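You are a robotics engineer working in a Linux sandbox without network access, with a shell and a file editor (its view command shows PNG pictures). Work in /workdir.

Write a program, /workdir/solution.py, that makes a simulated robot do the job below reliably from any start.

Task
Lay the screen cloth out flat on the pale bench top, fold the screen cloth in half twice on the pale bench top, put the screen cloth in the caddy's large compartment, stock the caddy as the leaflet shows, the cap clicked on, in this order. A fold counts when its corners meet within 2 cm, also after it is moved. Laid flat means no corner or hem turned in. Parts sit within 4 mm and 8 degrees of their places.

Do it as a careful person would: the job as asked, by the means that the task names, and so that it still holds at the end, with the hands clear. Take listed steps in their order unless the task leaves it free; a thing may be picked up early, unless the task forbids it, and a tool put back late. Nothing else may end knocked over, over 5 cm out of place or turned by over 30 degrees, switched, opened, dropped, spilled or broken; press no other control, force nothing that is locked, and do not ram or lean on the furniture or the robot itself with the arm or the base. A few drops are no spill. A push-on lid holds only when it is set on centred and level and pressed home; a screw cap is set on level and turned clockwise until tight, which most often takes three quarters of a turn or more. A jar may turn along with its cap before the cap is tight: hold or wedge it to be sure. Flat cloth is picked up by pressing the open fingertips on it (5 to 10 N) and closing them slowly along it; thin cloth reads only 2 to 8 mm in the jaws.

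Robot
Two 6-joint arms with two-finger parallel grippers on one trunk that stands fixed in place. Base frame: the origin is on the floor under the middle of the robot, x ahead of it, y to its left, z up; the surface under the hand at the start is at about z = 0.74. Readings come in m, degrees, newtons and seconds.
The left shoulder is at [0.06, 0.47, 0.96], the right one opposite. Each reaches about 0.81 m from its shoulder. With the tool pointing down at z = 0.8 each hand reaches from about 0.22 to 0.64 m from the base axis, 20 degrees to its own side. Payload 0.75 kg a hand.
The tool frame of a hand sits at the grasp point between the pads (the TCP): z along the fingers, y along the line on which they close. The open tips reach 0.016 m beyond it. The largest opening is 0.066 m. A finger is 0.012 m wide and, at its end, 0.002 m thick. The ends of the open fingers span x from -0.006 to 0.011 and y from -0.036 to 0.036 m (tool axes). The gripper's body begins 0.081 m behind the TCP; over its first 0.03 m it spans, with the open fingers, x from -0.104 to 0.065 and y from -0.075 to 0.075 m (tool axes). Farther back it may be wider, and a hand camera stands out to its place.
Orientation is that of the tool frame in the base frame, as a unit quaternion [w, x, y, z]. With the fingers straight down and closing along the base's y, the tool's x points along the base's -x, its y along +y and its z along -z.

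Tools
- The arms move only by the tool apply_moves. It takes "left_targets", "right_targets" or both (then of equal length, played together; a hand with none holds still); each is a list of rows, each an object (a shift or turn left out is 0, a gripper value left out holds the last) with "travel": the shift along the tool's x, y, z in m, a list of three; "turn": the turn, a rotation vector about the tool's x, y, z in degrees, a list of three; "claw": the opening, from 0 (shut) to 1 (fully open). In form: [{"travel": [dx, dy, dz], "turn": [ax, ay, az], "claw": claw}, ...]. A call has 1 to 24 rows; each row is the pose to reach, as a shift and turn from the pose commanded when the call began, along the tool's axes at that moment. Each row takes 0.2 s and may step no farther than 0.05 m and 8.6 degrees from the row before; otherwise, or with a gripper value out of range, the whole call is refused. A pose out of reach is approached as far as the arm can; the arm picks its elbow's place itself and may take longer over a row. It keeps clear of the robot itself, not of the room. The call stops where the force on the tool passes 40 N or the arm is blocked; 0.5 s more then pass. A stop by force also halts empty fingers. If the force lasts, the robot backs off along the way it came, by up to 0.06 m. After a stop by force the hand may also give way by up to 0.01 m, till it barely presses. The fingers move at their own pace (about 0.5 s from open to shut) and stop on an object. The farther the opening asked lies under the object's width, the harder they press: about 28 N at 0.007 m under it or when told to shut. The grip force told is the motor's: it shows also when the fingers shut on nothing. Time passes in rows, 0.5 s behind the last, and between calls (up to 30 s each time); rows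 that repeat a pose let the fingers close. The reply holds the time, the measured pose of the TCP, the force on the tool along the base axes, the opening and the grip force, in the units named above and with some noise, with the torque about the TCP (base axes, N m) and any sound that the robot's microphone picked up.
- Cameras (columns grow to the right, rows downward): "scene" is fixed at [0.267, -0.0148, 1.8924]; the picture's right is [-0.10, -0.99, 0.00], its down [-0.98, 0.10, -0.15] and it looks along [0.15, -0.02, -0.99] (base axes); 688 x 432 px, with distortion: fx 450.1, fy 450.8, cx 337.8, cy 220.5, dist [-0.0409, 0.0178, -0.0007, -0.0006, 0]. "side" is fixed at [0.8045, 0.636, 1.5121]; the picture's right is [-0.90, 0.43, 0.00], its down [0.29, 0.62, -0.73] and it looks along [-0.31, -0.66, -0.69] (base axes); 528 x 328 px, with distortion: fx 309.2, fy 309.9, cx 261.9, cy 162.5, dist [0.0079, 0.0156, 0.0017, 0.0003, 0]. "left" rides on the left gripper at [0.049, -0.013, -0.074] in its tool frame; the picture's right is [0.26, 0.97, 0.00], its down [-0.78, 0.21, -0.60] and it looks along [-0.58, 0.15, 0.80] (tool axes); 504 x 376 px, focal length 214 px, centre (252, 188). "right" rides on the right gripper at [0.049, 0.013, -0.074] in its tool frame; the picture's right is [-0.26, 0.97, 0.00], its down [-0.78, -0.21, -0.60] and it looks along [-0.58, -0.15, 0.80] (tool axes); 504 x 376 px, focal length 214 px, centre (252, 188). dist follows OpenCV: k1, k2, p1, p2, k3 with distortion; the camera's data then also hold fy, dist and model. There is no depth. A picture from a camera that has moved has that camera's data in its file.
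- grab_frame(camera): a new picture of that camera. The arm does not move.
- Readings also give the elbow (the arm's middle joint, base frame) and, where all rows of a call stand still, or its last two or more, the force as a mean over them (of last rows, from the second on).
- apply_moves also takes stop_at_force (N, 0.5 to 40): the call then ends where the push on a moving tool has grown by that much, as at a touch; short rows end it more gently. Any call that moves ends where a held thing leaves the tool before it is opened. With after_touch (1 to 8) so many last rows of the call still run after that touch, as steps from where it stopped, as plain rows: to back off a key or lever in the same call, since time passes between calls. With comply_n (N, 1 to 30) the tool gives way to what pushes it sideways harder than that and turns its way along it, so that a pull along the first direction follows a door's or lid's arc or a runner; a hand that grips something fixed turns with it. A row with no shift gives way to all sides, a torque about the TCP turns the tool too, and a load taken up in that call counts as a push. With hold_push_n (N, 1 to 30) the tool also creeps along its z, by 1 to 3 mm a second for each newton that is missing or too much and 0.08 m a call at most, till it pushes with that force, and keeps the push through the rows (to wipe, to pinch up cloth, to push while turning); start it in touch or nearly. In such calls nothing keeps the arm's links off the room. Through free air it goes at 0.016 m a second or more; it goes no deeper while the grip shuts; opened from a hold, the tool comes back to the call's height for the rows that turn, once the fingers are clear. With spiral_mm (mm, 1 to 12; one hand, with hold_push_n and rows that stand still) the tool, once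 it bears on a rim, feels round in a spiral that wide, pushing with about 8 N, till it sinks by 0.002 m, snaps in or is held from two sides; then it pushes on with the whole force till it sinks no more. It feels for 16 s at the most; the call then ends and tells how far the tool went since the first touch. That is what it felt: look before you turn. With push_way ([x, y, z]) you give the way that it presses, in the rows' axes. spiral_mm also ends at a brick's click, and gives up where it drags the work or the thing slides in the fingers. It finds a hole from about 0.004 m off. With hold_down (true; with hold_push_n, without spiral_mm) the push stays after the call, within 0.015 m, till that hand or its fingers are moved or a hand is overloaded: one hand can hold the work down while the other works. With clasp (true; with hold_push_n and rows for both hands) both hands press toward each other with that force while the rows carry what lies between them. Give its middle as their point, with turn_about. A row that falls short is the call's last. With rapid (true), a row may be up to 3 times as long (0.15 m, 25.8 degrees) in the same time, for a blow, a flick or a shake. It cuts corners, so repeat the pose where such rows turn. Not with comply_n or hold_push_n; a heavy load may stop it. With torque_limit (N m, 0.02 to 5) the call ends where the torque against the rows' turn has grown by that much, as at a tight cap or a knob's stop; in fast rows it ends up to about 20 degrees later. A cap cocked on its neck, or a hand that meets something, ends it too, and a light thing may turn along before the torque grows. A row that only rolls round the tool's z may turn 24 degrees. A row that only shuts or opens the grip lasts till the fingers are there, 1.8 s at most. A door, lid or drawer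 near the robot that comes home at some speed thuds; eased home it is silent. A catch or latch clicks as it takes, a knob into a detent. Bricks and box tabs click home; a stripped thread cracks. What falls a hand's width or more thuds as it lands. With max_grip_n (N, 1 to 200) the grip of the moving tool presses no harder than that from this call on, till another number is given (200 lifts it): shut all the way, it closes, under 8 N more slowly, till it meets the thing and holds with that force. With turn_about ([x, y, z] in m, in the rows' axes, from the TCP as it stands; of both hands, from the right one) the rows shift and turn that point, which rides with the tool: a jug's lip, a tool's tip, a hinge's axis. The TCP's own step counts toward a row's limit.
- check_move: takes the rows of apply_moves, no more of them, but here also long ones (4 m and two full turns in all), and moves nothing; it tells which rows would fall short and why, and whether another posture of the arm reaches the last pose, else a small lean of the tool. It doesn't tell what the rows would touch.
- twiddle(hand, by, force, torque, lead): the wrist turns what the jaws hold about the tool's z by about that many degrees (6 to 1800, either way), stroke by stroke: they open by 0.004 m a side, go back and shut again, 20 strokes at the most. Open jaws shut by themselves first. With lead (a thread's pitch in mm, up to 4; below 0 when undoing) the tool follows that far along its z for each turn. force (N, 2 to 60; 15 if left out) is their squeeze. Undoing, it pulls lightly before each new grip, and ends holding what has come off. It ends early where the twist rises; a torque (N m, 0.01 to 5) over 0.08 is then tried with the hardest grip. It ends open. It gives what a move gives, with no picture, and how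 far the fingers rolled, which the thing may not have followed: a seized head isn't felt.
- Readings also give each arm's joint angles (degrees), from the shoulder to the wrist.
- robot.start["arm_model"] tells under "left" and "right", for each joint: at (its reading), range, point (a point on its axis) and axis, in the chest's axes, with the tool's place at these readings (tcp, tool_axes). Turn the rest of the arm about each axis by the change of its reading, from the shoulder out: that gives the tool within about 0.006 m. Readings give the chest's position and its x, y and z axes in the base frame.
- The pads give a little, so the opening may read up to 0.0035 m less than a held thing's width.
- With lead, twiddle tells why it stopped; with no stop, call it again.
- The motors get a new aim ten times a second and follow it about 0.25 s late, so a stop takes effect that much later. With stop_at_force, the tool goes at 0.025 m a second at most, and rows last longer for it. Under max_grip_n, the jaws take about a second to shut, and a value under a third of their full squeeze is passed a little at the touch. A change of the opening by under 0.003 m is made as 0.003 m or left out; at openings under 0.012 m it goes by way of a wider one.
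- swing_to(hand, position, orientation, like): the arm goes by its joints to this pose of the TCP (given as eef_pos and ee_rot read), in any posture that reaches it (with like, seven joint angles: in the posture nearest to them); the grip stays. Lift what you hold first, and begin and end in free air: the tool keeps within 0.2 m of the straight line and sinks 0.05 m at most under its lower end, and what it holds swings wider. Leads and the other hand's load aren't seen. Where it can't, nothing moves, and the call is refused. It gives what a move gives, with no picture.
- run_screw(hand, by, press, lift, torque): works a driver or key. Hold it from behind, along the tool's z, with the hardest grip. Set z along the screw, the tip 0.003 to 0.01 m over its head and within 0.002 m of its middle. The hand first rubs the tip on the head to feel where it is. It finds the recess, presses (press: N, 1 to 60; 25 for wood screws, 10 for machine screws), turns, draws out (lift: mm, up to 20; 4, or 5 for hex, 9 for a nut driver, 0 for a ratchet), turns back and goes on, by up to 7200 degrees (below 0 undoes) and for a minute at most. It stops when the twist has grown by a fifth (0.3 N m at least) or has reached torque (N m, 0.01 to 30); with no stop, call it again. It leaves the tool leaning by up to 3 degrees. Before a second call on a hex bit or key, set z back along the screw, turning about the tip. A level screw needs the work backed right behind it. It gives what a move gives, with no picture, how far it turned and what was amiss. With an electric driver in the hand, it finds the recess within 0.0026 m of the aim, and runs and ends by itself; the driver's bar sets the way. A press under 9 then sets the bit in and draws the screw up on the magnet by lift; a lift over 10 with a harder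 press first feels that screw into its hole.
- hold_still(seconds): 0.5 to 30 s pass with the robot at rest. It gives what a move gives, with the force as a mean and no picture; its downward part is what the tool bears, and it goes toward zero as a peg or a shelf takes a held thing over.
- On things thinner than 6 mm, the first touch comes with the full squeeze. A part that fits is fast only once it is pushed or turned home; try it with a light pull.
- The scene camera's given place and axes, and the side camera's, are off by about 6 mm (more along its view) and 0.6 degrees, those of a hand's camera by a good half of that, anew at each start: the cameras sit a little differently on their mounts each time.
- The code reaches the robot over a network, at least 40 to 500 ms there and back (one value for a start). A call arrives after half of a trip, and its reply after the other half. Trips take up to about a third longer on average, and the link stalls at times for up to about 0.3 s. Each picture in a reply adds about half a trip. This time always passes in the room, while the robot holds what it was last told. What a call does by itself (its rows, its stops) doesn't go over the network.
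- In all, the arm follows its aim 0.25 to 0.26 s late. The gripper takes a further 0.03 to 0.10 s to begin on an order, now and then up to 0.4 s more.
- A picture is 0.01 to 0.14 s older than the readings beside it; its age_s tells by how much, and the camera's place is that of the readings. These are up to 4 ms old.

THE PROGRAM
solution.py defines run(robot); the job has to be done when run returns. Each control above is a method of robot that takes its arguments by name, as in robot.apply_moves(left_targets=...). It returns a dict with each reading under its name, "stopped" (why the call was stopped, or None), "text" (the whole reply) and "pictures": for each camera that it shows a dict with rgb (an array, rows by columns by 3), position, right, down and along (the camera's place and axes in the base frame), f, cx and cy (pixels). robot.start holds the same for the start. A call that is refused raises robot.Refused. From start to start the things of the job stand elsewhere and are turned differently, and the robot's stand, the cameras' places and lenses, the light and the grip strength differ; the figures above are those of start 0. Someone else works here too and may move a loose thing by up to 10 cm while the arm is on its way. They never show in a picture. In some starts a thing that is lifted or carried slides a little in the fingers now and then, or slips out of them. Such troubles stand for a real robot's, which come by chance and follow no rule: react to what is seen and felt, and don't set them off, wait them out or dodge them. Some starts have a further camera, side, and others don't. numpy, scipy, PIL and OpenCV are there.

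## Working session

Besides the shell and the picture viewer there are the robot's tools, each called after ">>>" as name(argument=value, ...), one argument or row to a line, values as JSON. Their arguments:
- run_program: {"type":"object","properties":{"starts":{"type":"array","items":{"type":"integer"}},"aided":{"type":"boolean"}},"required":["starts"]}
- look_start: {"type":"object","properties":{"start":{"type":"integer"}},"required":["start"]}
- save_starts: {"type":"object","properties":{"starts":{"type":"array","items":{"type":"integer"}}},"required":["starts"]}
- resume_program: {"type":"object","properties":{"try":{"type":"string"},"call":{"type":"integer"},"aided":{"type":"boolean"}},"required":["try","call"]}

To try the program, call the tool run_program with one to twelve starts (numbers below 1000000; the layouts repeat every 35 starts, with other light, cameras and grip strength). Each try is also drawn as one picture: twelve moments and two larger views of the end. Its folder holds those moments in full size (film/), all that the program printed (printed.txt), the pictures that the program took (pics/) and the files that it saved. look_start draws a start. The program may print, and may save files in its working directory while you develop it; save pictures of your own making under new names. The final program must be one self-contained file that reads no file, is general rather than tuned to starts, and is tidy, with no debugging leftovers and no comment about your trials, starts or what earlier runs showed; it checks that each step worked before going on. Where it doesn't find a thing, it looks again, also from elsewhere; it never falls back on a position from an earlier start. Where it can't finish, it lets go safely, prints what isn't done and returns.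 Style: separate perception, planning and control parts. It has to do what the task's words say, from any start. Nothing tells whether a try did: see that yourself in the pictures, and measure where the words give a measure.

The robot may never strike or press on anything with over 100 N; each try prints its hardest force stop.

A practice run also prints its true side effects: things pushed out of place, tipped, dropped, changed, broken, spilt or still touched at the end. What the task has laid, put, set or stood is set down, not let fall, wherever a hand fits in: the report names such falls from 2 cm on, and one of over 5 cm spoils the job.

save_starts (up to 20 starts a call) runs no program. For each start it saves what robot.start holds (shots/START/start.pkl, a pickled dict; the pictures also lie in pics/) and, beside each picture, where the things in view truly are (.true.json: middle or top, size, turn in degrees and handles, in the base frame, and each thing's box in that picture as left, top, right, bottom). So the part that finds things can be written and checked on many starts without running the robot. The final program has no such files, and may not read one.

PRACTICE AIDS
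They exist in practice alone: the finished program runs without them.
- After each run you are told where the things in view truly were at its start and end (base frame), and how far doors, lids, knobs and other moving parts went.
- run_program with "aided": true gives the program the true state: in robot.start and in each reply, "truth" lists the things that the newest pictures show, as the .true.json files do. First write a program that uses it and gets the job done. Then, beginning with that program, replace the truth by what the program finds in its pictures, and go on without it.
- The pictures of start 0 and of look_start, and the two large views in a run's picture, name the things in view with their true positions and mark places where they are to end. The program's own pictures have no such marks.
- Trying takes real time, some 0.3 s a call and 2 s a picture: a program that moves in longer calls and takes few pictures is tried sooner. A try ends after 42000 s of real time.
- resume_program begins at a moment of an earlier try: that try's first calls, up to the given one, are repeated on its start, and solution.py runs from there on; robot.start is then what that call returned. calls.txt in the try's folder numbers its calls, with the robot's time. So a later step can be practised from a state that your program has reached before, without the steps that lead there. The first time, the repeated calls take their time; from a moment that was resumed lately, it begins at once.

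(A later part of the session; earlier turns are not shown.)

```bash
cd /workdir; cat src/32_plan_parts.py
```

```text
# ======================================================================================
# Planning: taking a part from one place to another
# ======================================================================================

PADS = np.array([TIP[0], 0.0, 0.0])          # midway between the pads, in tool axes
CARRY_Z = BENCH_Z + 0.044                    # a foot at this height passes over the tray and the caddy
OVER_CADDY_Z = BENCH_Z + 0.053


def wide_opening(part):
    return min(part.grip_width + 0.022, FULL_OPENING)


def narrow_opening(part):
    return min(max(part.grip_width + 0.012, 0.03), FULL_OPENING)


def grasp_pose(sighting, yaw, lean):
    """The hand on a part. The lean is that against the part's axis; on a lying part the yaw is 0 or 180."""
    frame = np.eye(3) if sighting.standing else rot_z(heading(sighting.axis)) @ rot_y(sighting.tilt)
    axes = frame @ hand_axes(yaw, lean)
    pose = Pose(sighting.at(sighting.part.grip_height) - axes @ PADS, axes)
    floor = (sighting.balls() @ [0, 0, 1, -1]).min()
    too_low = floor + 0.002 - (pose.tip[2] - 0.005 * abs(axes[2, 0]))
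    return pose.shifted(axes[:, 2] * max(too_low, 0) / axes[2, 2])


def drawn_back(pose, z=SAFE_Z - 0.012):
    """The pose from which the hand comes in along its fingers, with its tips above all that stands near."""
    shift = pose.axes[:, 2] * max(z - pose.tip[2], 0.04) / min(pose.axes[2, 2], -0.5)
    return pose.shifted(np.minimum(shift, [0.02, 1, 1]))


def backed_off(poses, side):
    """The same for one of two hands, farther from the other one if they would come too close."""
    away = unit((2 * poses[side].place - poses["left"].place - poses["right"].place) * [1, 1, 0])
    options = [drawn_back(poses[side]).shifted(way * away) for way in np.arange(0, 0.09, 0.02)]
    return max(options, key=lambda pose: min(arms_apart({**poses, side: pose}), 0.018))


def grasp_cost(errors, pose, opening, solids, cloth):
    """What speaks against a grasp and the way to it; None if it cannot be made."""
    way = [Pose(place, pose.axes) for place in np.linspace(pose.place, drawn_back(pose).place, 5)]
    spare = min(reach_left(errors, step) for step in (way[0], way[-1], pose.shifted(UP * 0.05)))
    if spare < 2:
        return None
    balls = np.vstack([hand_balls(step, opening) for step in way])
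    room = clearance(balls, solids)
    if room < 0.002 or (pose.point(HAND_BALLS[:, :3])[:, 2] - HAND_BALLS[:, 3]).min() < BENCH_Z + 0.006:
        return None
    fingers = pose.point(TIP + np.outer([-1, 1], [0, opening / 2, 0]))
    on_cloth = max(cloth.depth(fingers).max() + 0.012, 0) if cloth else 0
    twist = wrap(heading(-pose.axes[:, 0]) - heading(pose.place - SHOULDER[errors.side]))
    return (max(0.02 - room, 0) / 0.01) ** 2 + (max(12 - spare, 0) / 10) ** 2 + on_cloth / 0.01 + (twist / 120) ** 2


def grasps(errors, sighting, lean, opening, solids, cloth=None):
    """The costs and the yaws of the grasps with a given lean, best first."""
    yaws = range(0, 360, 15) if sighting.standing else [0 if lean > 0 else 180]
    costs = [(grasp_cost(errors, grasp_pose(sighting, yaw, lean), opening, solids, cloth), yaw) for yaw in yaws]
    return sorted(option for option in costs if option[0] is not None)


def can_turn(errors, start, goal):
    """Whether the wrist can follow from one pose to the other with a part that is kept level."""
    return all(reach_left(errors, pose) > 1.5 for pose in level_path(errors.side, start, goal, [])[::2])


@dataclass
class Transfer:
    """How one hand takes a part and where it brings it."""
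    side: str
    lean: float
    take_yaw: float
    goal: Sighting
    put_yaw: float
    cost: float


def plan_transfer(errors, bench, sighting, goals, failed=()):
    """The best way to take a part to the first of the goals that can be reached; None if none can."""
    part, solids = sighting.part, bench.solids(without=[sighting.part])
    to_stand = bool(goals) and goals[0].standing
    leans = part.leans if sighting.standing else (52, 58, -48, -54) if to_stand else (90, -90, 70, -70, 110, -110, 52, -52, 128)
    takes = []
    for lean in leans:
        tries = sum((plan.side, plan.lean) == (errors.side, lean) for plan in failed)
        for cost, yaw in grasps(errors, sighting, lean, wide_opening(part), solids, bench.cloth)[:6]:
            hand = grasp_pose(sighting, yaw, lean)
            lifted = raising_path(errors, hand, sighting, solids) if to_stand and not sighting.standing else [hand.shifted(UP * 0.044)]
            takes += [(lean, yaw, cost + 2 * tries, lifted[-1])] if lifted else []
    for goal in goals if takes else ():
        on_bottle = goal.foot[2] > CARRY_Z
        around_goal = bench.solids(without=[part, BOTTLE]) if on_bottle else solids
        puts = {lean: grasps(errors, goal, lean, narrow_opening(part), around_goal) for lean in {take[0] for take in takes}}
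        plans = [(Transfer(errors.side, lean, yaw, goal, put_yaw, cost + put_cost + (lean / (11 if on_bottle else 40)) ** 2), hand)
                 for lean, yaw, cost, hand in takes for put_cost, put_yaw in puts[lean]]
        for plan, hand in sorted(plans, key=lambda item: item[0].cost)[:80]:
            if can_turn(errors, hand, grasp_pose(goal, plan.put_yaw, plan.lean).shifted(UP * 0.044)):
                return plan
    return None


def raising_path(errors, hand, held, solids):
    """A way to lift a lying part and stand it upright in the air; None if there is none."""
    raised = hand.shifted(UP * 0.045)
    upright = Sighting(held.part, at_height(raised.point(PADS), CARRY_Z), UP)
    goals = [pose_to_put(hand, held, upright, yaw) for yaw in range(0, 360, 20)]
    for goal in sorted(goals, key=lambda goal: length(turn_vector(hand.axes.T @ goal.axes))):
        path = straight(raised, goal, 0.08) if reach_left(errors, goal) > 6 else []
        if path and all(reach_left(errors, pose) > 1 and clearance(loaded_balls(hand, held, pose), solids) > 0.003
                        for pose in path[::-2]):
            return straight(hand, raised, 0.08) + path
    return None


def loaded_balls(hand, held, pose):
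    """A hand and the part that it holds, when the hand has gone to another pose."""
    return np.vstack([hand_balls(pose, held.part.grip_width), held.carried(hand, pose).balls()])


def pose_to_put(hand, held, goal, yaw):
    """The hand's pose that brings the part it holds upright to a goal, with the fingers closing across the yaw."""
    across = unit(np.cross(hand.axes[:, 1], held.axis))
    now = np.array([across, np.cross(held.axis, across), held.axis]).T
    axes = rot_z(yaw) @ now.T @ hand.axes
    return Pose(goal.foot - axes @ hand.local(held.foot), axes)


def level_path(side, start, goal, vias, speed=0.16):
    """Poses that turn only about the upright while the hand goes by way of some places."""
    swivel = lambda pose: wrap(heading(pose.axes[:, 1]) - 90 - heading(pose.place - SHOULDER[side]))
    turn = swivel(goal) - swivel(start) + heading(goal.place - SHOULDER[side]) - heading(start.place - SHOULDER[side])
    places = np.array([start.place, *vias, goal.place])
    way = np.r_[0, np.cumsum(length(np.diff(places, axis=0)) + 1e-6)]
    rest = turn_vector((rot_z(turn) @ start.axes).T @ goal.axes)
    count = int(max(way[-1] / (speed * ROW_TIME), abs(turn) / 7) * 1.6) + 2
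    return [Pose(np.array([np.interp(t * way[-1], way, column) for column in places.T]),
                 rot_z(t * turn) @ start.axes @ turn_matrix(t * rest)) for t in eased(count)]


def carry_path(errors, hand, held, goal, solids):
    """A way for a hand with a part: low, round what stands in the way, else over it. None if there is none."""
    solids = [solid for solid in solids if solid.top > CARRY_Z]
    room = lambda pose: clearance(loaded_balls(hand, held, pose), solids)
    ends = [(end.place, min(room(end) - 0.001, 0.002)) for end in (hand, goal)]

    def fits(path, margin):
        return all(reach_left(errors, pose) > 0.5 and
                   room(pose) > min(margin, *(least + 0.4 * length(pose.place - place) for place, least in ends))
                   for pose in path[len(path) // 2::2] + path[:len(path) // 2:2])

    z = max(hand.place[2], goal.place[2])
    detour = lambda via: length(via - hand.place) + length(via - goal.place)
    vias = sorted((np.array([x, y, z]) for x in np.arange(0.28, 0.67, 0.048) for y in np.arange(-0.62, 0.5, 0.06)), key=detour)
    over = hand.place[2] + SAFE_Z - 0.02 - held.foot[2]
    routes = [[]] + [[via] for via in vias[:70]] + [[at_height(hand.place, over), at_height(goal.place, over)]]
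    for margin, route in itertools.product((0.018, 0.006), routes):
        path = level_path(errors.side, hand, goal, route)
        if fits(path, margin):
            return path
    return None


def free_spots(bench, part, keep_out, cost):
    """Places on the bench where a part could stand with room for a hand round it, cheapest first."""
    spots = np.array([bench.place(back, right) for back in np.arange(0.06, 0.42, 0.02) for right in np.arange(0.07, 1.11, 0.02)])
    solids = bench.solids(without=[part])
    room = np.min([solid.beside(spots) - (0.025 if solid.top < CARRY_Z else 0.045) for solid in solids], 0)
    free = room > part.grip_width / 2
    for solid in keep_out:
        free &= solid.beside(spots) > 0
    if bench.cloth:
        free &= bench.cloth.depth(spots) < -0.015 - bench.berth
    spots = spots[free][np.argsort(cost(spots[free]) - 2 * np.minimum(room[free], 0.05))]
    chosen = []
    for spot in spots:
        if len(chosen) < 8 and all(length(spot - other) > 0.035 for other in chosen):
            chosen.append(spot)
    return [resting(part, spot, BENCH_Z) for spot in chosen]


def plan_shift(errors, bench, sighting, keep_out, cost):
    """How to stand a part on the cheapest free spot; else how to lay it where it can be stood up. None if neither works."""
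    part, failed = sighting.part, bench.failed[sighting.part]
    too_far = lambda side, spots, slack: 20 * np.maximum(abs(length(spots - SHOULDER[side][:2]) - 0.44) - slack, 0)
    for side in SIDES:
        goals = free_spots(bench, part, keep_out, lambda spots: cost(spots) + too_far(side, spots, 0.17))
        plan = plan_transfer(errors[side], bench, sighting, goals, failed)
        if plan:
            return plan
    for side in () if sighting.standing else SIDES:
        spots = free_spots(bench, part, [], lambda spots: length(spots - sighting.middle[:2]) + too_far(side, spots, 0.06))
        for spot, bearing in itertools.product(spots, range(0, 360, 45)):
            goal = resting(part, spot.foot, BENCH_Z, bearing)
            plan = plan_transfer(errors[side], bench, sighting, [goal], failed)
            if plan and plan_transfer(errors[side], bench, goal, [spot]):
                return plan
    return None


def peeping_pose(rig_arm, bench, hand, held, view, pose, solids):
    """A pose close to the given one from which the camera sees the rim of the held part's socket past the part."""
    mount, best = rig_arm.camera_on_hand(), None
    for shift in sorted(itertools.product((0, 0.02, -0.02), (0, -0.025, 0.025, -0.045, 0.045)), key=length):
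        there = pose.shifted(at_height(shift, 0))
        load, balls = held.carried(hand, there), loaded_balls(hand, held, there)
        if reach_left(rig_arm, there) > 1.5 and clearance(balls, [solid for solid in solids if solid.top > CARRY_Z]) > 0.006:
            seen = view.without(False)
            seen.pose = Pose(there.point(mount.place), there.axes @ mount.axes)
            share = rim_in_view(bench.without_seated(hide(seen, load, margin=5)), bench.caddy, held.part).mean()
            if best is None or share > best[0] + 0.1:
                best = share, there
    return best[1] if best else pose
```

```bash
cd /workdir/dev; cat > a98.py <<'E'
from off import *
import itertools
def view(side,pose):
    E=S.ArmErrors(side); m=E.camera_on_hand(); a=pose.axes@m.axes
    v=S.View(dict(rgb=np.zeros((376,504,3),np.uint8),position=pose.point(m.place),right=a[:,0],down=a[:,1],along=a[:,2],f=214,cx=252,cy=188))
    v.hidden=S.finger_mask(v,m,0.066); return v
G=np.array([[x,y] for x in np.arange(0.24,0.71,0.02) for y in np.arange(-0.55,0.52,0.02)])
W=np.where((G[:,0]<0.56)&(G[:,1]>-0.3)&(G[:,1]<0.45),1,0.35)
def cover(side,az,r,z,tw=0):
    v=view(side,S.polar_pose(side,az,r,z,0,tw)); ok=np.ones(len(G),bool)
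    for h,dx,dy in ((0,0,0),(0.09,0.013,0),(0.09,-0.013,0),(0.09,0,0.013),(0.09,0,-0.013)):
        P=np.c_[G+[dx,dy],np.full(len(G),0.74+h)]; px=v.project(P); ok&=v.inside(px,3)&(S.sample(v.hidden,px)==0)&(S.length(P-v.pose.place)<0.55)
    return ok
for z in (0.97,1.05):
    n=sum(cover(*p,z).astype(int) for p in S.SEARCH_POSES); print('old',z,[(W*(n>=k)).sum()/W.sum() for k in (1,2)])
    C={(s,a,round(r,2)):cover(s,a,r,z) for s in S.SIDES for a in range(0,80,5) for r in np.arange(0.3,0.58,0.03) if S.reach_left(S.ArmErrors(s),S.polar_pose(s,a,r,z))>8 and S.polar_pose(s,a,r,z).place[0]<0.56}
    n=np.zeros(len(G))
    for i in range(10):
        k=max(C,key=lambda k:(C[k]*W*0.25**n).sum()); n+=C[k]; print(z,k,['%.2f'%((W*(n>=j)).sum()/W.sum()) for j in (1,2)],(n[W==1]>0).mean())
E
python3 a98.py
```

```text
old 0.97 [np.float64(0.8051049618320612), np.float64(0.3899689885496184)]
0.97 ('right', 70, np.float64(0.54)) ['0.37', '0.00'] 0.5236486486486487
0.97 ('right', 50, np.float64(0.39)) ['0.63', '0.07'] 0.8260135135135135
0.97 ('right', 35, np.float64(0.3)) ['0.76', '0.19'] 0.9155405405405406
0.97 ('left', 20, np.float64(0.3)) ['0.85', '0.33'] 0.956081081081081
0.97 ('right', 60, np.float64(0.45)) ['0.88', '0.57'] 0.9864864864864865
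0.97 ('right', 10, np.float64(0.3)) ['0.94', '0.61'] 0.9864864864864865
0.97 ('left', 35, np.float64(0.33)) ['0.96', '0.68'] 0.9932432432432432
0.97 ('left', 70, np.float64(0.51)) ['0.96', '0.76'] 0.9949324324324325
0.97 ('left', 15, np.float64(0.3)) ['0.97', '0.82'] 0.9949324324324325
0.97 ('right', 35, np.float64(0.45)) ['0.98', '0.86'] 0.9949324324324325
old 1.05 [np.float64(0.852337786259542), np.float64(0.518726145038168)]
1.05 ('left', 50, np.float64(0.36)) ['0.38', '0.00'] 0.5168918918918919
1.05 ('right', 35, np.float64(0.36)) ['0.67', '0.02'] 0.7972972972972973
1.05 ('left', 35, np.float64(0.3)) ['0.78', '0.23'] 0.9037162162162162
1.05 ('right', 40, np.float64(0.45)) ['0.85', '0.45'] 0.9442567567567568
1.05 ('right', 30, np.float64(0.3)) ['0.90', '0.56'] 0.972972972972973
1.05 ('left', 30, np.float64(0.48)) ['0.93', '0.70'] 0.972972972972973
1.05 ('left', 55, np.float64(0.3)) ['0.94', '0.78'] 0.9763513513513513
1.05 ('right', 10, np.float64(0.33)) ['0.95', '0.82'] 0.9763513513513513
1.05 ('left', 40, np.float64(0.51)) ['0.96', '0.85'] 0.9763513513513513
1.05 ('left', 70, np.float64(0.51)) ['0.96', '0.88'] 0.9797297297297297
```

```bash
cd /workdir/runs; grep -h "bottle \[" 114_start514/log.txt | cut -c1-150; grep -n "in_seat screen\|socket" 114_start514/log.txt | head -4 | cut -c1-170; cat 11[34]_start*/log.txt | grep "bottle \[" | awk '{print $7,$9}' | sort -k2 -n | tail -12 | tr '\n' ';'; cat 11[34]_start*/log.txt | grep "bottle \[" | awk '{print $7}' | sort -n | uniq -c | tr '\n' ';'
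```

```text
[189 t363] bottle [596.7, -409.8, 847.2] 0.52 tilt 1.3 TRUE([603.0, -409.0] foot 744.0 tilt 0)
[211 t392] bottle [596.2, -410.0, 846.9] 0.49 tilt 1.0 TRUE([603.0, -409.0] foot 744.0 tilt 0)
[228 t413] bottle [596.1, -409.8, 846.6] 0.49 tilt 0.8 TRUE([603.0, -409.0] foot 744.0 tilt 0)
[245 t435] bottle [588.8, -403.4, 846.2] 0.48 tilt 3.7 TRUE([603.0, -409.0] foot 744.0 tilt 0)
[267 t462] bottle [595.0, -406.7, 846.3] 0.37 tilt 0.7 TRUE([604.0, -410.0] foot 744.0 tilt 0)
[302 t528] bottle [596.7, -410.1, 847.5] 0.52 tilt 1.0 TRUE([604.0, -410.0] foot 744.0 tilt 0)
[324 t556] bottle [596.4, -409.6, 847.1] 0.50 tilt 1.0 TRUE([603.0, -409.0] foot 744.0 tilt 0)
[346 t584] bottle [596.8, -410.0, 847.0] 0.52 tilt 1.1 TRUE([603.0, -409.0] foot 744.0 tilt 0)
[368 t612] bottle [596.4, -409.0, 847.0] 0.51 tilt 1.0 TRUE([603.0, -409.0] foot 744.0 tilt 0)
[385 t633] bottle [596.2, -409.2, 847.4] 0.51 tilt 0.8 TRUE([603.0, -409.0] foot 744.0 tilt 0)
[397 t649] bottle [596.6, -409.3, 846.9] 0.53 tilt 1.0 TRUE([603.0, -409.0] foot 744.0 tilt 0)
20:[83 t180] socket [-2.3, -1.7] shine 0.53 share 1.00 [594.9, -409.1]
41:[104 t215] socket [0.4, -0.6] shine 0.54 share 1.00 [595.3, -409.7]
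62:[125 t250] socket [-0.4, 0.3] shine 0.54 share 1.00 [595.0, -409.4]
84:[148 t288] in_seat screen cleaner [0.8, -0.4, 0.4] tilt 0.2 score 0.48 TRUE([603.0, -409.0] foot 744.0 tilt 0)
0.53 1.4;0.55 1.4;0.55 1.4;0.54 1.5;0.55 1.5;0.55 1.5;0.56 1.5;0.55 1.6;0.54 1.8;0.57 1.9;0.53 2.0;0.48 3.7;      1 0.37;      1 0.44;      3 0.46;      2 0.47;      3 0.48;      5 0.49;      4 0.50;     14 0.51;     17 0.52;     12 0.53;     14 0.54;     24 0.55;     12 0.56;      1 0.57;      4 0.58;      3 0.59;
```

```bash
cd /workdir/dev; cat > e50.py <<'E'
from ed import sub
sub('src/23_things_view.py',('(-0.36, 0.03, 0.08), (-0.55, 0.17, -0.6)]','(-0.36, 0.03, 0.08), (-0.52, 0.03, 0.17), (-0.55, 0.17, -0.6)]'))
sub('src/62_part_jobs.py',('''SEARCH_POSES = [("left", 5, 0.33), ("left", 5, 0.5), ("left", 35, 0.5), ("left", 45, 0.34),
                ("right", 55, 0.4), ("right", 35, 0.5), ("right", 5, 0.42), ("right", -15, 0.3)]''',
'''SEARCH_POSES = [("right", 68, 0.52), ("right", 60, 0.45), ("right", 50, 0.39), ("right", 35, 0.3), ("left", 50, 0.36),
                ("left", 35, 0.33), ("left", 20, 0.3), ("left", 30, 0.48), ("right", 35, 0.45), ("right", 10, 0.3)]'''))
sub('src/50_control.py',('at_height(0.35 * direction(heading(pose.place - SHOULDER[side]) + 35), 1)','at_height(0.32 * direction(heading(pose.place - SHOULDER[side]) + 72), 1)'),
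('slope * 0.012), speed=0.05)','slope * 0.0125), speed=0.05)'),('(0.008, 0.005, 0.0025, 0.0)','(0.007, 0.0045, 0.0022, 0.0)'),('np.clip(0.9 * error','np.clip(0.7 * error'))
sub('src/52_part_skills.py',('''SEEMS_AHEAD = {BOTTLE: 0, CAP: -1.2, BRUSH: 1.1, TUBE: 0.3, BULB: 1.6}      # mm by which a held part's foot seems too far off''',
'''SEEMS_OFF = {BOTTLE: (-0.3, 0.4), CAP: (-1.5, 0.8),              # mm by which a held part's foot seems ahead and to the left
             BRUSH: (0.4, 0.1), TUBE: (0.0, 0.4), BULB: (1.4, -0.2)}'''),
('''            aim[:2] += (1.5 * self.arm.goal.axes[:2, 2] + SEEMS_AHEAD[self.part] * direction(self.plan.put_yaw)) / 1000''',
'''            aim[:2] += (1.5 * self.arm.goal.axes[:2, 2] + rot_z(self.plan.put_yaw)[:2, :2] @ SEEMS_OFF[self.part]) / 1000'''),
('tolerance=0.001)','tolerance=0.0012)'),('if seen.score < 0.4:','if seen.score < 0.4 or seen.tilt > 2.8:'))
s=open('/workdir/src/32_plan_parts.py').read().replace('rig_arm','errors'); open('/workdir/src/32_plan_parts.py','w').write(s)
E
python3 e50.py; cat a93.py | head -40; cd ..; cat src/64_fold_jobs.py
```

```text
import glob,re,collections,sys,numpy as np,pickle
np.set_printoptions(precision=1,suppress=True,linewidth=200)
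DY={'screen cleaner':76.2,'dusting brush':28.2,'swab tube':-14.8,'air bulb':-72,'pump cap':76.2}
R=collections.defaultdict(list)
for d in sorted(sum([glob.glob('/workdir/runs/%s_*'%r) for r in sys.argv[1:]],[])):
    k=sorted(glob.glob(d+'/k*.pkl'))
    if not k: continue
    T=pickle.load(open(k[-1],'rb'))['truth']; c=T["caddy's large compartment"]; c=1000*np.array((c.get('centre') or c.get('top'))[:2])
    L=open(d+'/log.txt').read().split('\n')
    for i,l in enumerate(L):
        m=re.search(r'\] take (\w+ \w+) (\w+) (\d+) (\S+) (\S+)',l)
        if m: part=m.group(1); lean=int(m.group(3)); put=m.group(5); n=0
        m=re.search(r'\] above (\[.*?\]) TRUE\((\[.*?\]) foot (\S+) tilt (\d+)',l)
        if m:
            rd=np.array(eval(m.group(1))); tr=np.array(eval(m.group(2)))-c-[139,DY[part]]
            s=next(x for x in L[i+1:] if 'sunk' in x); s=re.search(r'sunk \S+ (\[.*?\]) \[(.*?)\].*tilt (\d+)',s)
            R[part].append((d[-3:],n,lean,put,rd,tr,int(m.group(4)),np.array(eval(s.group(1))),int(s.group(3)))); n+=1
for p,r in R.items():
    print(p)
    for x in r:
        if x[1]<5: print('  ',x[0],x[1],'lean',x[2],'put',x[3],'read',x[4],'true',x[5],'bias',x[5]-x[4][:2],'tilt',x[6],'sunk',x[7],x[8])
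    B=np.array([x[5]-x[4][:2] for x in r if x[6]<=1]); print('  bias',B.mean(0),B.std(0),len(B))
print('first trials, hand frame (ahead,left)')
for p,r in R.items():
    H=[]
    for x in r:
        if x[1]==0 and x[6]<=2:
            a=np.radians(float(x[3])); M=np.array([[np.cos(a),np.sin(a)],[-np.sin(a),np.cos(a)]])
            H.append(M@(x[5]-x[4][:2])+[1.5*np.sin(np.radians(x[2])),0])
    H=np.array(H); print('HF',p,H.mean(0),H.std(0),len(H))


# ======================================================================================
# The job: folding the cloth and putting it in the caddy
# ======================================================================================

FOLD_LEEWAY = 0.0045              # with more than this in its outline, a fold's corners are likely over 2 cm apart
FOLDED_RISE = 0.0145              # how far its top corner may stand above the bench
SURE_GAP = 0.018                  # corners that seem no farther apart than this surely meet


def fold_once(rig, bench):
    grips, paths, way = needed(plan_first_fold(rig.errors, bench))
    pinch(rig, grips)
    follow(rig, paths)
    slip_out(rig, SIDES)
    bench.fold_faces = direction(way)


def straighten_fold(rig, bench):
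    """Pull out the ridge that a pinch has left in the doubled cloth."""
    for _ in range(2):
        if abs(bench.cloth.share - 0.5) < 0.08 and (pull := plan_fold_pull(rig.errors, bench)):
            draw_along(rig, *pull[1:])
            log('DID fp')  #D
            look_at_cloth(rig, bench)
    if not lies_folded(bench.cloth, 1, 0.001):
        raise Mishap("the first fold has been upset")


def raise_ridge(rig, bench, tries=4):
    """Have both hands hold a ridge along the line of the second fold; give their paths from there, and the heading of those."""
    first, grips, paths, way = needed(plan_second_fold(rig.errors, bench))
    try:
        draw_ridge(rig, "left", first, grips["left"], choosy=tries > 1)
        take_ridge(rig, "right", grips["right"], choosy=tries > 1)
        return paths, way
    except Mishap as mishap:
        log('MISHAP', mishap)  #D
        if tries == 1:
            raise
    recover(rig, bench)
    straighten_fold(rig, bench)
    return raise_ridge(rig, bench, tries - 1)


def fold_again(rig, bench):
    paths, way = raise_ridge(rig, bench)
    film(rig, "both", ["side"])  #D
    follow(rig, paths)
    slip_out(rig, SIDES)
    bench.fold_faces = direction(way)


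def draw_by_spine(rig, bench, stations):
    closing, path = needed(plan_spine_draw(rig.errors["right"], bench, stations, rig.arms["right"].misses))
    scoop(rig, "right", closing)
    follow(rig, {"right": path})
    slip_out(rig, ["right"])
    rig.move("right", rig.arms["right"].goal.shifted(UP * (SAFE_Z - rig.arms["right"].goal.tip[2])))
    bench.fold_faces = direction(bench.caddy.yaw - 90)


def even_out(rig, bench):
    draw_by_spine(rig, bench, UP_TO_CADDY)
    look_at_cloth(rig, bench)
    mid_hook(bench)  #D
    bench.top_rise = peek(rig, bench, open_corner(bench)).top_rise if lies_quartered(bench, 0.0005) else np.inf


def look_at_tips(rig, bench):
    """See from above how far apart the corners lie in the caddy."""
    corner, yaw = open_corner(bench), bench.caddy.yaw
    above, below = needed(hand_path(rig.errors["right"], [[*corner, z, yaw, 0] for z in (SAFE_Z, BENCH_Z + 0.07)]))
    return see_spread(look_from(rig, "right", above, below), corner, yaw + 45)


def put_in_caddy(rig, bench):
    draw_by_spine(rig, bench, INTO_CADDY)
    look_at_cloth(rig, bench)
    mid_hook(bench)  #D
    bench.tip_spread = look_at_tips(rig, bench) if lies_in_caddy(bench, 0.002) else np.inf
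    log('SPREAD', mm(bench.tip_spread), 'rise', mm(bench.top_rise))  #D


def lies_quartered(bench, leeway=0.0):
    return lies_folded(bench.cloth, 2, bench.fold_leeway + leeway)


def corners_meet(bench):
    return lies_quartered(bench, 0.002) and lies_clear(bench) and bench.top_rise < FOLDED_RISE + 0.7 * bench.fold_leeway


def lies_in_caddy(bench, leeway):
    return lies_quartered(bench, leeway - bench.fold_leeway / 2) and bench.compartment().beside(bench.cloth.points).max() < 0.004


def corners_meet_in_caddy(bench):
    return np.hypot(bench.tip_spread, max(bench.top_rise, 0.007)) < SURE_GAP + 0.7 * bench.fold_leeway


CLOTH_STEPS = [     # what is to be done, how, and what shows that it is done
    ("lay the cloth out flat", lay_flat, lambda bench: lies_flat(bench.cloth, CURL)),
    ("fold it in half", fold_once, lambda bench: lies_folded(bench.cloth, 1)),
    ("fold it in half again", fold_again, partial(lies_quartered, leeway=0.006)),
    ("make its corners meet", even_out, corners_meet),
    ("put it in the caddy", put_in_caddy, corners_meet_in_caddy)]


def do_step(rig, bench, index):
    """Do a step on the cloth; give whether it worked. After a mishap it is tried again if the cloth still lies as before."""
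    _, step, shows = CLOTH_STEPS[index]
    for _ in range(4):
        try:
            step(rig, bench)
            look_at_cloth(rig, bench)
            log('STEP', CLOTH_STEPS[index][0], shows(bench), mm(bench.cloth.box()), 'lee', lee(bench.cloth))  #D
            return shows(bench)
        except Mishap as mishap:
            log('MISHAP', CLOTH_STEPS[index][0], mishap)  #D
            recover(rig, bench)
            if index and not CLOTH_STEPS[index - 1][2](bench):
                break
    return False


def put_cloth_away(rig, bench, done):
    """Go through the steps on the cloth, noting them in a list. If one fails, the work on the cloth begins anew.
    Only a fold that is surely good is kept at first; after many failures, also one that is likely to be."""
    look_at_cloth(rig, bench)
    for failures in range(30):
        bench.fold_leeway = FOLD_LEEWAY * np.clip((failures - 2) / 11, 0, 1)
        while do_step(rig, bench, len(done)):
            done.append(CLOTH_STEPS[len(done)][0])
            stage_hook(rig, bench, len(done))  #D
            if len(done) == len(CLOTH_STEPS):
                return
        done.clear()
    raise Trouble("the folds do not come out right")
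```

```bash
cd /workdir; cat src/63_cloth_jobs.py
```

```text
# ======================================================================================
# The job: the cloth
# ======================================================================================

FLAT_RISE = 0.009                 # how far a corner may stand above the bench
PATIENCE = 16000                  # seconds after which the cloth is not spread out again


def hang_up(rig, bench, grips):
    """Lift the cloth by two pinches and pull it taut. Give the bar's key, the hands' twists and the ways to lay it down:
    it has to trail on the side of the hands on which it lay, or else the hem between them would be turned in."""
    paths, key = raising_bar(rig.errors, bench, grips)
    start, twists = bar_between(grips)
    beyond = (bench.cloth.middle - start[:2]) @ direction(start[3] + 90)
    pinch(rig, grips)
    follow(rig, paths)
    key = stretch(rig, key, twists)
    clog('hang')  #D
    return key, twists, TOWARDS if key[4] < 0.33 and beyond > 0 else AWAY


def needed(plan):
    if plan is None:
        raise Mishap("the hands have no way to do that with the cloth")
    return plan


def stretch_and_lay(rig, bench, grips):
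    """Hang the cloth up by two tips and lay it down; give the places where it was let go."""
    key, twists, ways = hang_up(rig, bench, grips)
    hang = 0.26 if abs(key[4] - HEM_GAP) < 0.03 else 0.21 if key[4] > 0.33 else 0.29
    follow(rig, needed(plan_bar_lay(rig.errors, bench, key, twists, Trail(paying_out(hang), sheet_shape(key[4], hang), ways)))[0])
    log('DID shallow', 'towards' if ways is TOWARDS else 'away', 'gap %.0f' % (1000 * key[4]))  #D
    return release(rig, SIDES)


def lay_smoothly(rig, bench, grips, last_held, turn_over):
    """Hang the cloth up by two pinches well inside a hem, and lay it down so that the flap beyond them falls outwards;
    or lay it down the other way, on its face."""
    hidden = np.clip(CLOTH_SIDE * (1 - bench.cloth.share), 0, 0.05)
    held_before = (cdist([grip.place for grip in grips.values()], last_held) < 0.09).any(1).all()
    flap, hang = DEEP_INSET - DEEP_OPENING / 2 + (0.6 if held_before else 0.15) * hidden, CLOTH_SIDE - DEEP_INSET - DEEP_OPENING / 2
    key, twists, ways = hang_up(rig, bench, grips)
    if turn_over:
        trail = Trail(paying_out(hang), sheet_shape(key[4], hang), AWAY if ways is TOWARDS else TOWARDS)
    else:
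        steps = np.subtract(paying_out(hang, flap + 0.017) + [(0, flap + 0.008)], [0.7 * flap, 0])
        trail = Trail([*steps, (0, 0.008)], sheet_shape(key[4], hang + 0.01, flap + 0.05), ways)
    follow(rig, needed(plan_bar_lay(rig.errors, bench, key, twists, trail))[0])
    log('DID', 'Flip' if turn_over else 'deep', 'towards' if ways is TOWARDS else 'away', 'gap %.0f flap %.0f' % (1000 * key[4], 1000 * flap))  #D
    return release(rig, SIDES)


def hang_and_lay(rig, grips, paths):
    pinch(rig, grips)
    follow(rig, paths)
    log('DID strip')  #D
    return release(rig, list(grips))


def pull_out_pleats(rig, bench):
    """Pull the cloth taut along its slack lines. A line that does not give ends in a hem that is turned in."""
    in_vain = []
    for _ in range(6):
        before = bench.cloth
        if before.share < 0.55 or not (pull := plan_pull(rig.errors, bench, in_vain)):
            return
        draw_along(rig, *pull[1:])
        log('DID pull', mm(pull[0]))  #D
        look_at_cloth(rig, bench)
        along = unit(pull[0][1] - pull[0][0])
        if bench.cloth.spread(along) < before.spread(along) + 0.0006:
            in_vain.append(pull[0])


def look_from(rig, side, above, below):
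    """A picture from a hand that comes down for it, and goes up again."""
    rig.fetch(side, above, FULL_OPENING)
    rig.move(side, below)
    view = rig.look(side)
    LOOKED[0] = view  #D
    rig.move(side, above)
    return view


def peek(rig, bench, corner):
    """See how a corner lies, from close by."""
    if not (plan := plan_peek(rig.errors, bench, corner)):
        log('NO PEEK')  #D
        return Curl()
    side, yaw, above, below = plan
    view = look_from(rig, side, above, below)
    rise_hook(rig, bench, view, corner, yaw, see_curl((bench.scene, view), corner, yaw))  #D
    return see_curl((bench.scene, view), corner, yaw)


def stroke_corner(rig, bench, corner, strokes, gently=False):
    if plan := plan_stroke(rig.errors, bench, corner, STROKE_INSETS[strokes], 0.019 if gently else 0.012):
        stroke(rig, *plan)
        log('DID k', mm(corner), plan[0], round(plan[1].yaw), plan[1].tilt, strokes, gently)  #D
        look_at_cloth(rig, bench)
    return bool(plan)


def stroke_corners(rig, bench):
    """Stroke the corners that stand up or lie turned over. One that is tucked under would only be made worse.
    The far left one matters most: it comes to lie on top."""
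    for way in bench.cloth.full_corners() - bench.cloth.middle:
        most = FLAT_RISE - 0.002 * (way > 0).all()
        for strokes in range(len(STROKE_INSETS)):
            corner, lack = bench.cloth.corner_towards(way)
            if bench.cloth.share < 0.93 or lack > 0.03:
                break
            curl = peek(rig, bench, corner)
            stands = curl.rise > most + 0.0015 * strokes and (curl.shaded or curl.pointed and lack < 0.0085)
            turned = curl.shaded and lack > 0.004 + 0.0015 * strokes
            if not (stands or turned) or not stroke_corner(rig, bench, corner, strokes, max(curl.rise, lack) < 0.014 and not strokes):
                break


def smooth(rig, bench):
    """Mend what can be mended without lifting the cloth."""
    pull_out_pleats(rig, bench)
    slide_clear(rig, bench)
    stroke_corners(rig, bench)


def slide_clear(rig, bench):
    """Draw a cloth that is all but flat off the bench's edge and off the things beside it."""
    for _ in range(2):
        if bench.cloth.share > 0.9 and not lies_clear(bench, 0.002) and (slide := plan_slide(rig.errors, bench)):
            draw_along(rig, *slide[1:])
            log('DID slide')  #D
            look_at_cloth(rig, bench)


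def lies_clear(bench, margin=-0.002):
    return room_at(bench, bench.cloth.points).min() > margin


def look_at_cloth(rig, bench):
    """See how the cloth lies. If it is not on the bench it may cling to a hand: open each over the bench and look again."""
    clear_room(rig, bench)
    for side in SIDES:
        if bench.cloth is None:
            rig.fetch(side, over_work_area(rig.arms[side].errors, bench, SAFE_Z + 0.15), rig.arms[side].opening)
            rig.move(side, over_work_area(rig.arms[side].errors, bench, BENCH_Z + 0.07))
            rig.grip({side: FULL_OPENING})
            clear_room(rig, bench)
    if bench.cloth is None:
        raise Trouble("the cloth cannot be found")
    csnap(bench.scene, bench, 'f%d' % next(SNAPS))  #D


def recover(rig, bench):
    put_down_anyhow(rig, bench)
    look_at_cloth(rig, bench)


@dataclass
class Progress:
    """How the spreading has gone of late."""
    last_held: np.ndarray       # places on the cloth that are not to be taken next
    mishaps: int = 0            # in a row; after four of them one hand tries it alone for a while
    stalls: int = 0             # lays in a row after which the cloth was still doubled
    near_misses: int = 0        # lays in a row after which it was all but flat
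    leeway: float = 0.0         # for its corners; it grows when they alone keep falling short

    def note_lay(self, held, cloth):
        self.last_held, self.mishaps = held, 0
        self.stalls = self.stalls + 1 if cloth.share < 0.55 else 0
        self.near_misses = self.near_misses % 2 + (cloth.share > 0.92 and not lies_flat(cloth, self.leeway))
        if lies_flat(cloth, TUCK) and not lies_flat(cloth, self.leeway):
            self.near_misses, self.leeway = 2, min(self.leeway + CURL / 4, CURL)

    def note_mishap(self, arms):
        self.mishaps = self.mishaps % 6 + 1
        if self.mishaps > 1:
            self.last_held = np.vstack([self.last_held, *(arm.pose.tip[:2] for arm in [arm for arm in arms if arm.misses] or arms)])


def closed_corners(bench):
    """The corners of a folded cloth's outline that are not corners of the cloth itself."""
    if bench.fold_faces is None:
        return np.zeros((0, 2))
    corners, quartered = bench.cloth.points[bench.cloth.corners()], bench.cloth.share < 0.33
    openness = corners @ direction(heading(bench.fold_faces) + (135 if quartered else 180))
    return corners[np.argsort(openness)[:3 if quartered else 2]]


def spread_once(rig, bench, progress):
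    """Lift the cloth and lay it down again, in the best way that it offers; give the places where it was let go.
    If it is all but flat and stays so, a corner is tucked under: then it is turned over, so that the corner can be stroked out."""
    held, tries, turn_over = progress.last_held, progress.mishaps, progress.near_misses == 2
    if tries < 4 and bench.cloth.share > 0.55 and (grips := plan_deep_hold(rig.errors, bench, held, tries)):
        held = lay_smoothly(rig, bench, grips, held, turn_over)
        look_at_cloth(rig, bench)
        if not turn_over:
            smooth(rig, bench)
        return held
    if tries < 4 and (grips := plan_two_hands(rig.errors, bench, held, 0.007 * (max(progress.stalls - 2, 0) % 4) + 0.005 * tries)):
        held = stretch_and_lay(rig, bench, grips)
    elif plan := plan_one_hand(rig.errors, bench, held, tries):
        held = hang_and_lay(rig, *plan)
    elif bench.berth < 0.15:
        bench.berth += 0.06
    else:
        raise Trouble("no hand can get at the cloth")
    look_at_cloth(rig, bench)
    if lies_flat(bench.cloth, TUCK) or bench.cloth.share > 0.88 and bench.cloth.depth(bench.cloth.frame()).min() > -0.011:
        smooth(rig, bench)
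    return held


def lay_flat(rig, bench):
    """Work on the cloth till it lies flat where the hands can fold it."""
    progress = Progress(closed_corners(bench))
    if bench.cloth.share > 0.8:
        smooth(rig, bench)
    while rig.reply["t"] < PATIENCE:
        try:
            if lies_flat(bench.cloth, progress.leeway) and lies_clear(bench) and plan_first_fold(rig.errors, bench):
                return
            progress.note_lay(spread_once(rig, bench, progress), bench.cloth)
        except Mishap as mishap:
            log('MISHAP', mishap)  #D
            progress.note_mishap(rig.arms.values())
            recover(rig, bench)
    raise Trouble("the work on the cloth takes too long")
```

```bash
cd /workdir/dev; sed -i 's/CAP_T=3200/CAP_T=5200/' t13.py; python3 build.py dbg.py t13.py; cat > a99.py <<'E'
from dry import *
rig=make()
for z in (0.97,1.05):
    rig.stow(*S.SIDES)
    for v in S.hand_views(rig,z): print(z,[S.mm(a.pose.tip) for a in rig.arms.values()],round(S.arms_apart(rig.goals),3),round(min(S.clearance(S.hand_balls(a.pose,0.066),bench_at(dx,dy).fixtures()) for a in rig.arms.values() for dx in (-.05,.05) for dy in (-.05,.1)),3))
p=S.polar_pose('right',5,0.55,0.85); rig.fetch('right',p.shifted(S.UP*0.06),0.03); rig.ease_down('right',p); print(open('log.txt').read())
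E
python3 a99.py; cat > und.py <<'E'
import ast,sys,builtins,collections
src=open('/workdir/solution.py' if len(sys.argv)<2 else sys.argv[1]).read(); T=ast.parse(src)
top=set(dir(builtins)); defs={}
def targets(n):
    return [x.id for x in ast.walk(n) if isinstance(x,ast.Name) and isinstance(x.ctx,ast.Store)]
for n in T.body:
    if isinstance(n,(ast.FunctionDef,ast.ClassDef)): names=[n.name]
    elif isinstance(n,(ast.Import,ast.ImportFrom)): names=[(a.asname or a.name).split('.')[0] for a in n.names]
    elif isinstance(n,ast.Assign): names=sum([targets(t) for t in n.targets],[])
    else: names=[]
    for k in names:
        if k in defs: print('TWICE',k)
        defs[k]=n.lineno
top|=set(defs); used=collections.Counter(x.id for x in ast.walk(T) if isinstance(x,ast.Name) and isinstance(x.ctx,ast.Load))
attrs=collections.Counter(x.attr for x in ast.walk(T) if isinstance(x,ast.Attribute) and isinstance(x.ctx,ast.Load))
print('unused',[k for k in defs if not used[k]])
def check(f):
    loc=set(targets(f))|{a.arg for x in ast.walk(f) if isinstance(x,ast.arguments) for a in x.args+x.kwonlyargs+[y for y in (x.vararg,x.kwarg) if y]}|{x.name for x in ast.walk(f) if isinstance(x,(ast.FunctionDef,ast.ExceptHandler)) and x.name and x is not f}
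    ld={x.id for x in ast.walk(f) if isinstance(x,ast.Name) and isinstance(x.ctx,ast.Load)}
    if ld-loc-top: print('UNDEFINED',f.name,ld-loc-top)
    if loc-ld-{'_','self'}: print('unused local',f.name,loc-ld-{'_','self'})
    if (loc&set(defs)): print('shadow',f.name,loc&set(defs))
for n in T.body:
    if isinstance(n,ast.FunctionDef): check(n)
    if isinstance(n,ast.ClassDef):
        for m in n.body:
            if isinstance(m,ast.FunctionDef):
                check(m)
                if not attrs[m.name] and not m.name.startswith('__'): print('unused method',n.name,m.name)
            if isinstance(m,ast.AnnAssign) and not attrs[m.target.id]: print('unused field',n.name,m.target.id)
print('unread attrs',{x.attr for x in ast.walk(T) if isinstance(x,ast.Attribute) and isinstance(x.ctx,ast.Store) and not attrs[x.attr]})
L=src.split('\n'); print('lines',len(L),'longest',max(map(len,L)),'over120',sum(len(l)>120 for l in L),'over135',sum(len(l)>135 for l in L))
E
cp -r ../src ../src_ctx29
```

```text
0.97 [[68.3, 233.6, 1024.5], [253.5, 8.9, 954.5]] 0.131 0.03
0.97 [[68.3, 233.6, 1024.5], [283.3, -83.3, 954.5]] 0.208 0.03
0.97 [[68.3, 233.6, 1024.5], [308.4, -173.9, 954.5]] 0.292 0.03
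0.97 [[68.3, 233.6, 1024.5], [302.9, -299.9, 954.5]] 0.395 0.03
0.97 [[289.2, 196.9, 954.5], [68.3, -233.6, 1024.5]] 0.299 0.03
0.97 [[327.5, 282.7, 954.5], [68.3, -233.6, 1024.5]] 0.394 0.03
0.97 [[338.6, 368.6, 954.5], [68.3, -233.6, 1024.5]] 0.472 0.03
0.97 [[472.7, 231.7, 954.5], [68.3, -233.6, 1024.5]] 0.444 0.172
0.97 [[68.3, 233.6, 1024.5], [425.8, -213.9, 954.5]] 0.399 0.03
0.97 [[68.3, 233.6, 1024.5], [352.0, -418.5, 954.5]] 0.521 0.03
1.05 [[68.3, 233.6, 1024.5], [253.5, 8.9, 1034.5]] 0.114 0.03
1.05 [[68.3, 233.6, 1024.5], [283.2, -83.3, 1034.5]] 0.197 0.03
1.05 [[68.3, 233.6, 1024.5], [308.4, -173.9, 1034.5]] 0.283 0.03
1.05 [[68.3, 233.6, 1024.5], [302.9, -299.9, 1034.5]] 0.389 0.03
1.05 [[289.2, 196.9, 1034.5], [68.3, -233.6, 1024.5]] 0.29 0.03
1.05 [[327.5, 282.7, 1034.5], [68.3, -233.6, 1024.5]] 0.387 0.03
1.05 [[338.6, 368.6, 1034.5], [68.3, -233.6, 1024.5]] 0.467 0.03
1.05 [[472.7, 231.8, 1034.5], [68.3, -233.6, 1024.5]] 0.438 0.201
1.05 [[68.3, 233.6, 1024.5], [425.8, -213.9, 1034.5]] 0.393 0.03
1.05 [[68.3, 233.6, 1024.5], [352.0, -418.5, 1034.5]] 0.516 0.03
[48 t73] ease 0.007 [-0.0, 0.0, 0.0] err [ 0.  0.  0. -0. -0.  0.] moved [-0.17  0.17  0.75  0.   -0.92 -0.17] way [-1.  1.  1. -0. -1. -1.] trim [0. 0. 0. 0. 0. 0.]
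[49 t74] ease 0.0045 [0.0, 0.0, -0.0] err [0. 0. 0. 0. 0. 0.] moved [-0.08  0.09  0.33 -0.   -0.41 -0.08] way [-1.  1.  1.  0. -1. -1.] trim [ 0. -0. -0.  0.  0. -0.]
[50 t76] ease 0.0022 [0.0, 0.0, -0.0] err [0. 0. 0. 0. 0. 0.] moved [-0.07  0.08  0.3   0.   -0.38 -0.07] way [-1.  1.  1.  0. -1. -1.] trim [ 0. -0. -0.  0.  0. -0.]
[51 t77] ease 0.0 [0.0, 0.0, 0.0] err [0. 0. 0. 0. 0. 0.] moved [-0.07  0.08  0.28 -0.   -0.36 -0.07] way [-1.  1.  1.  0. -1. -1.] trim [ 0. -0. -0. -0.  0. -0.]
```

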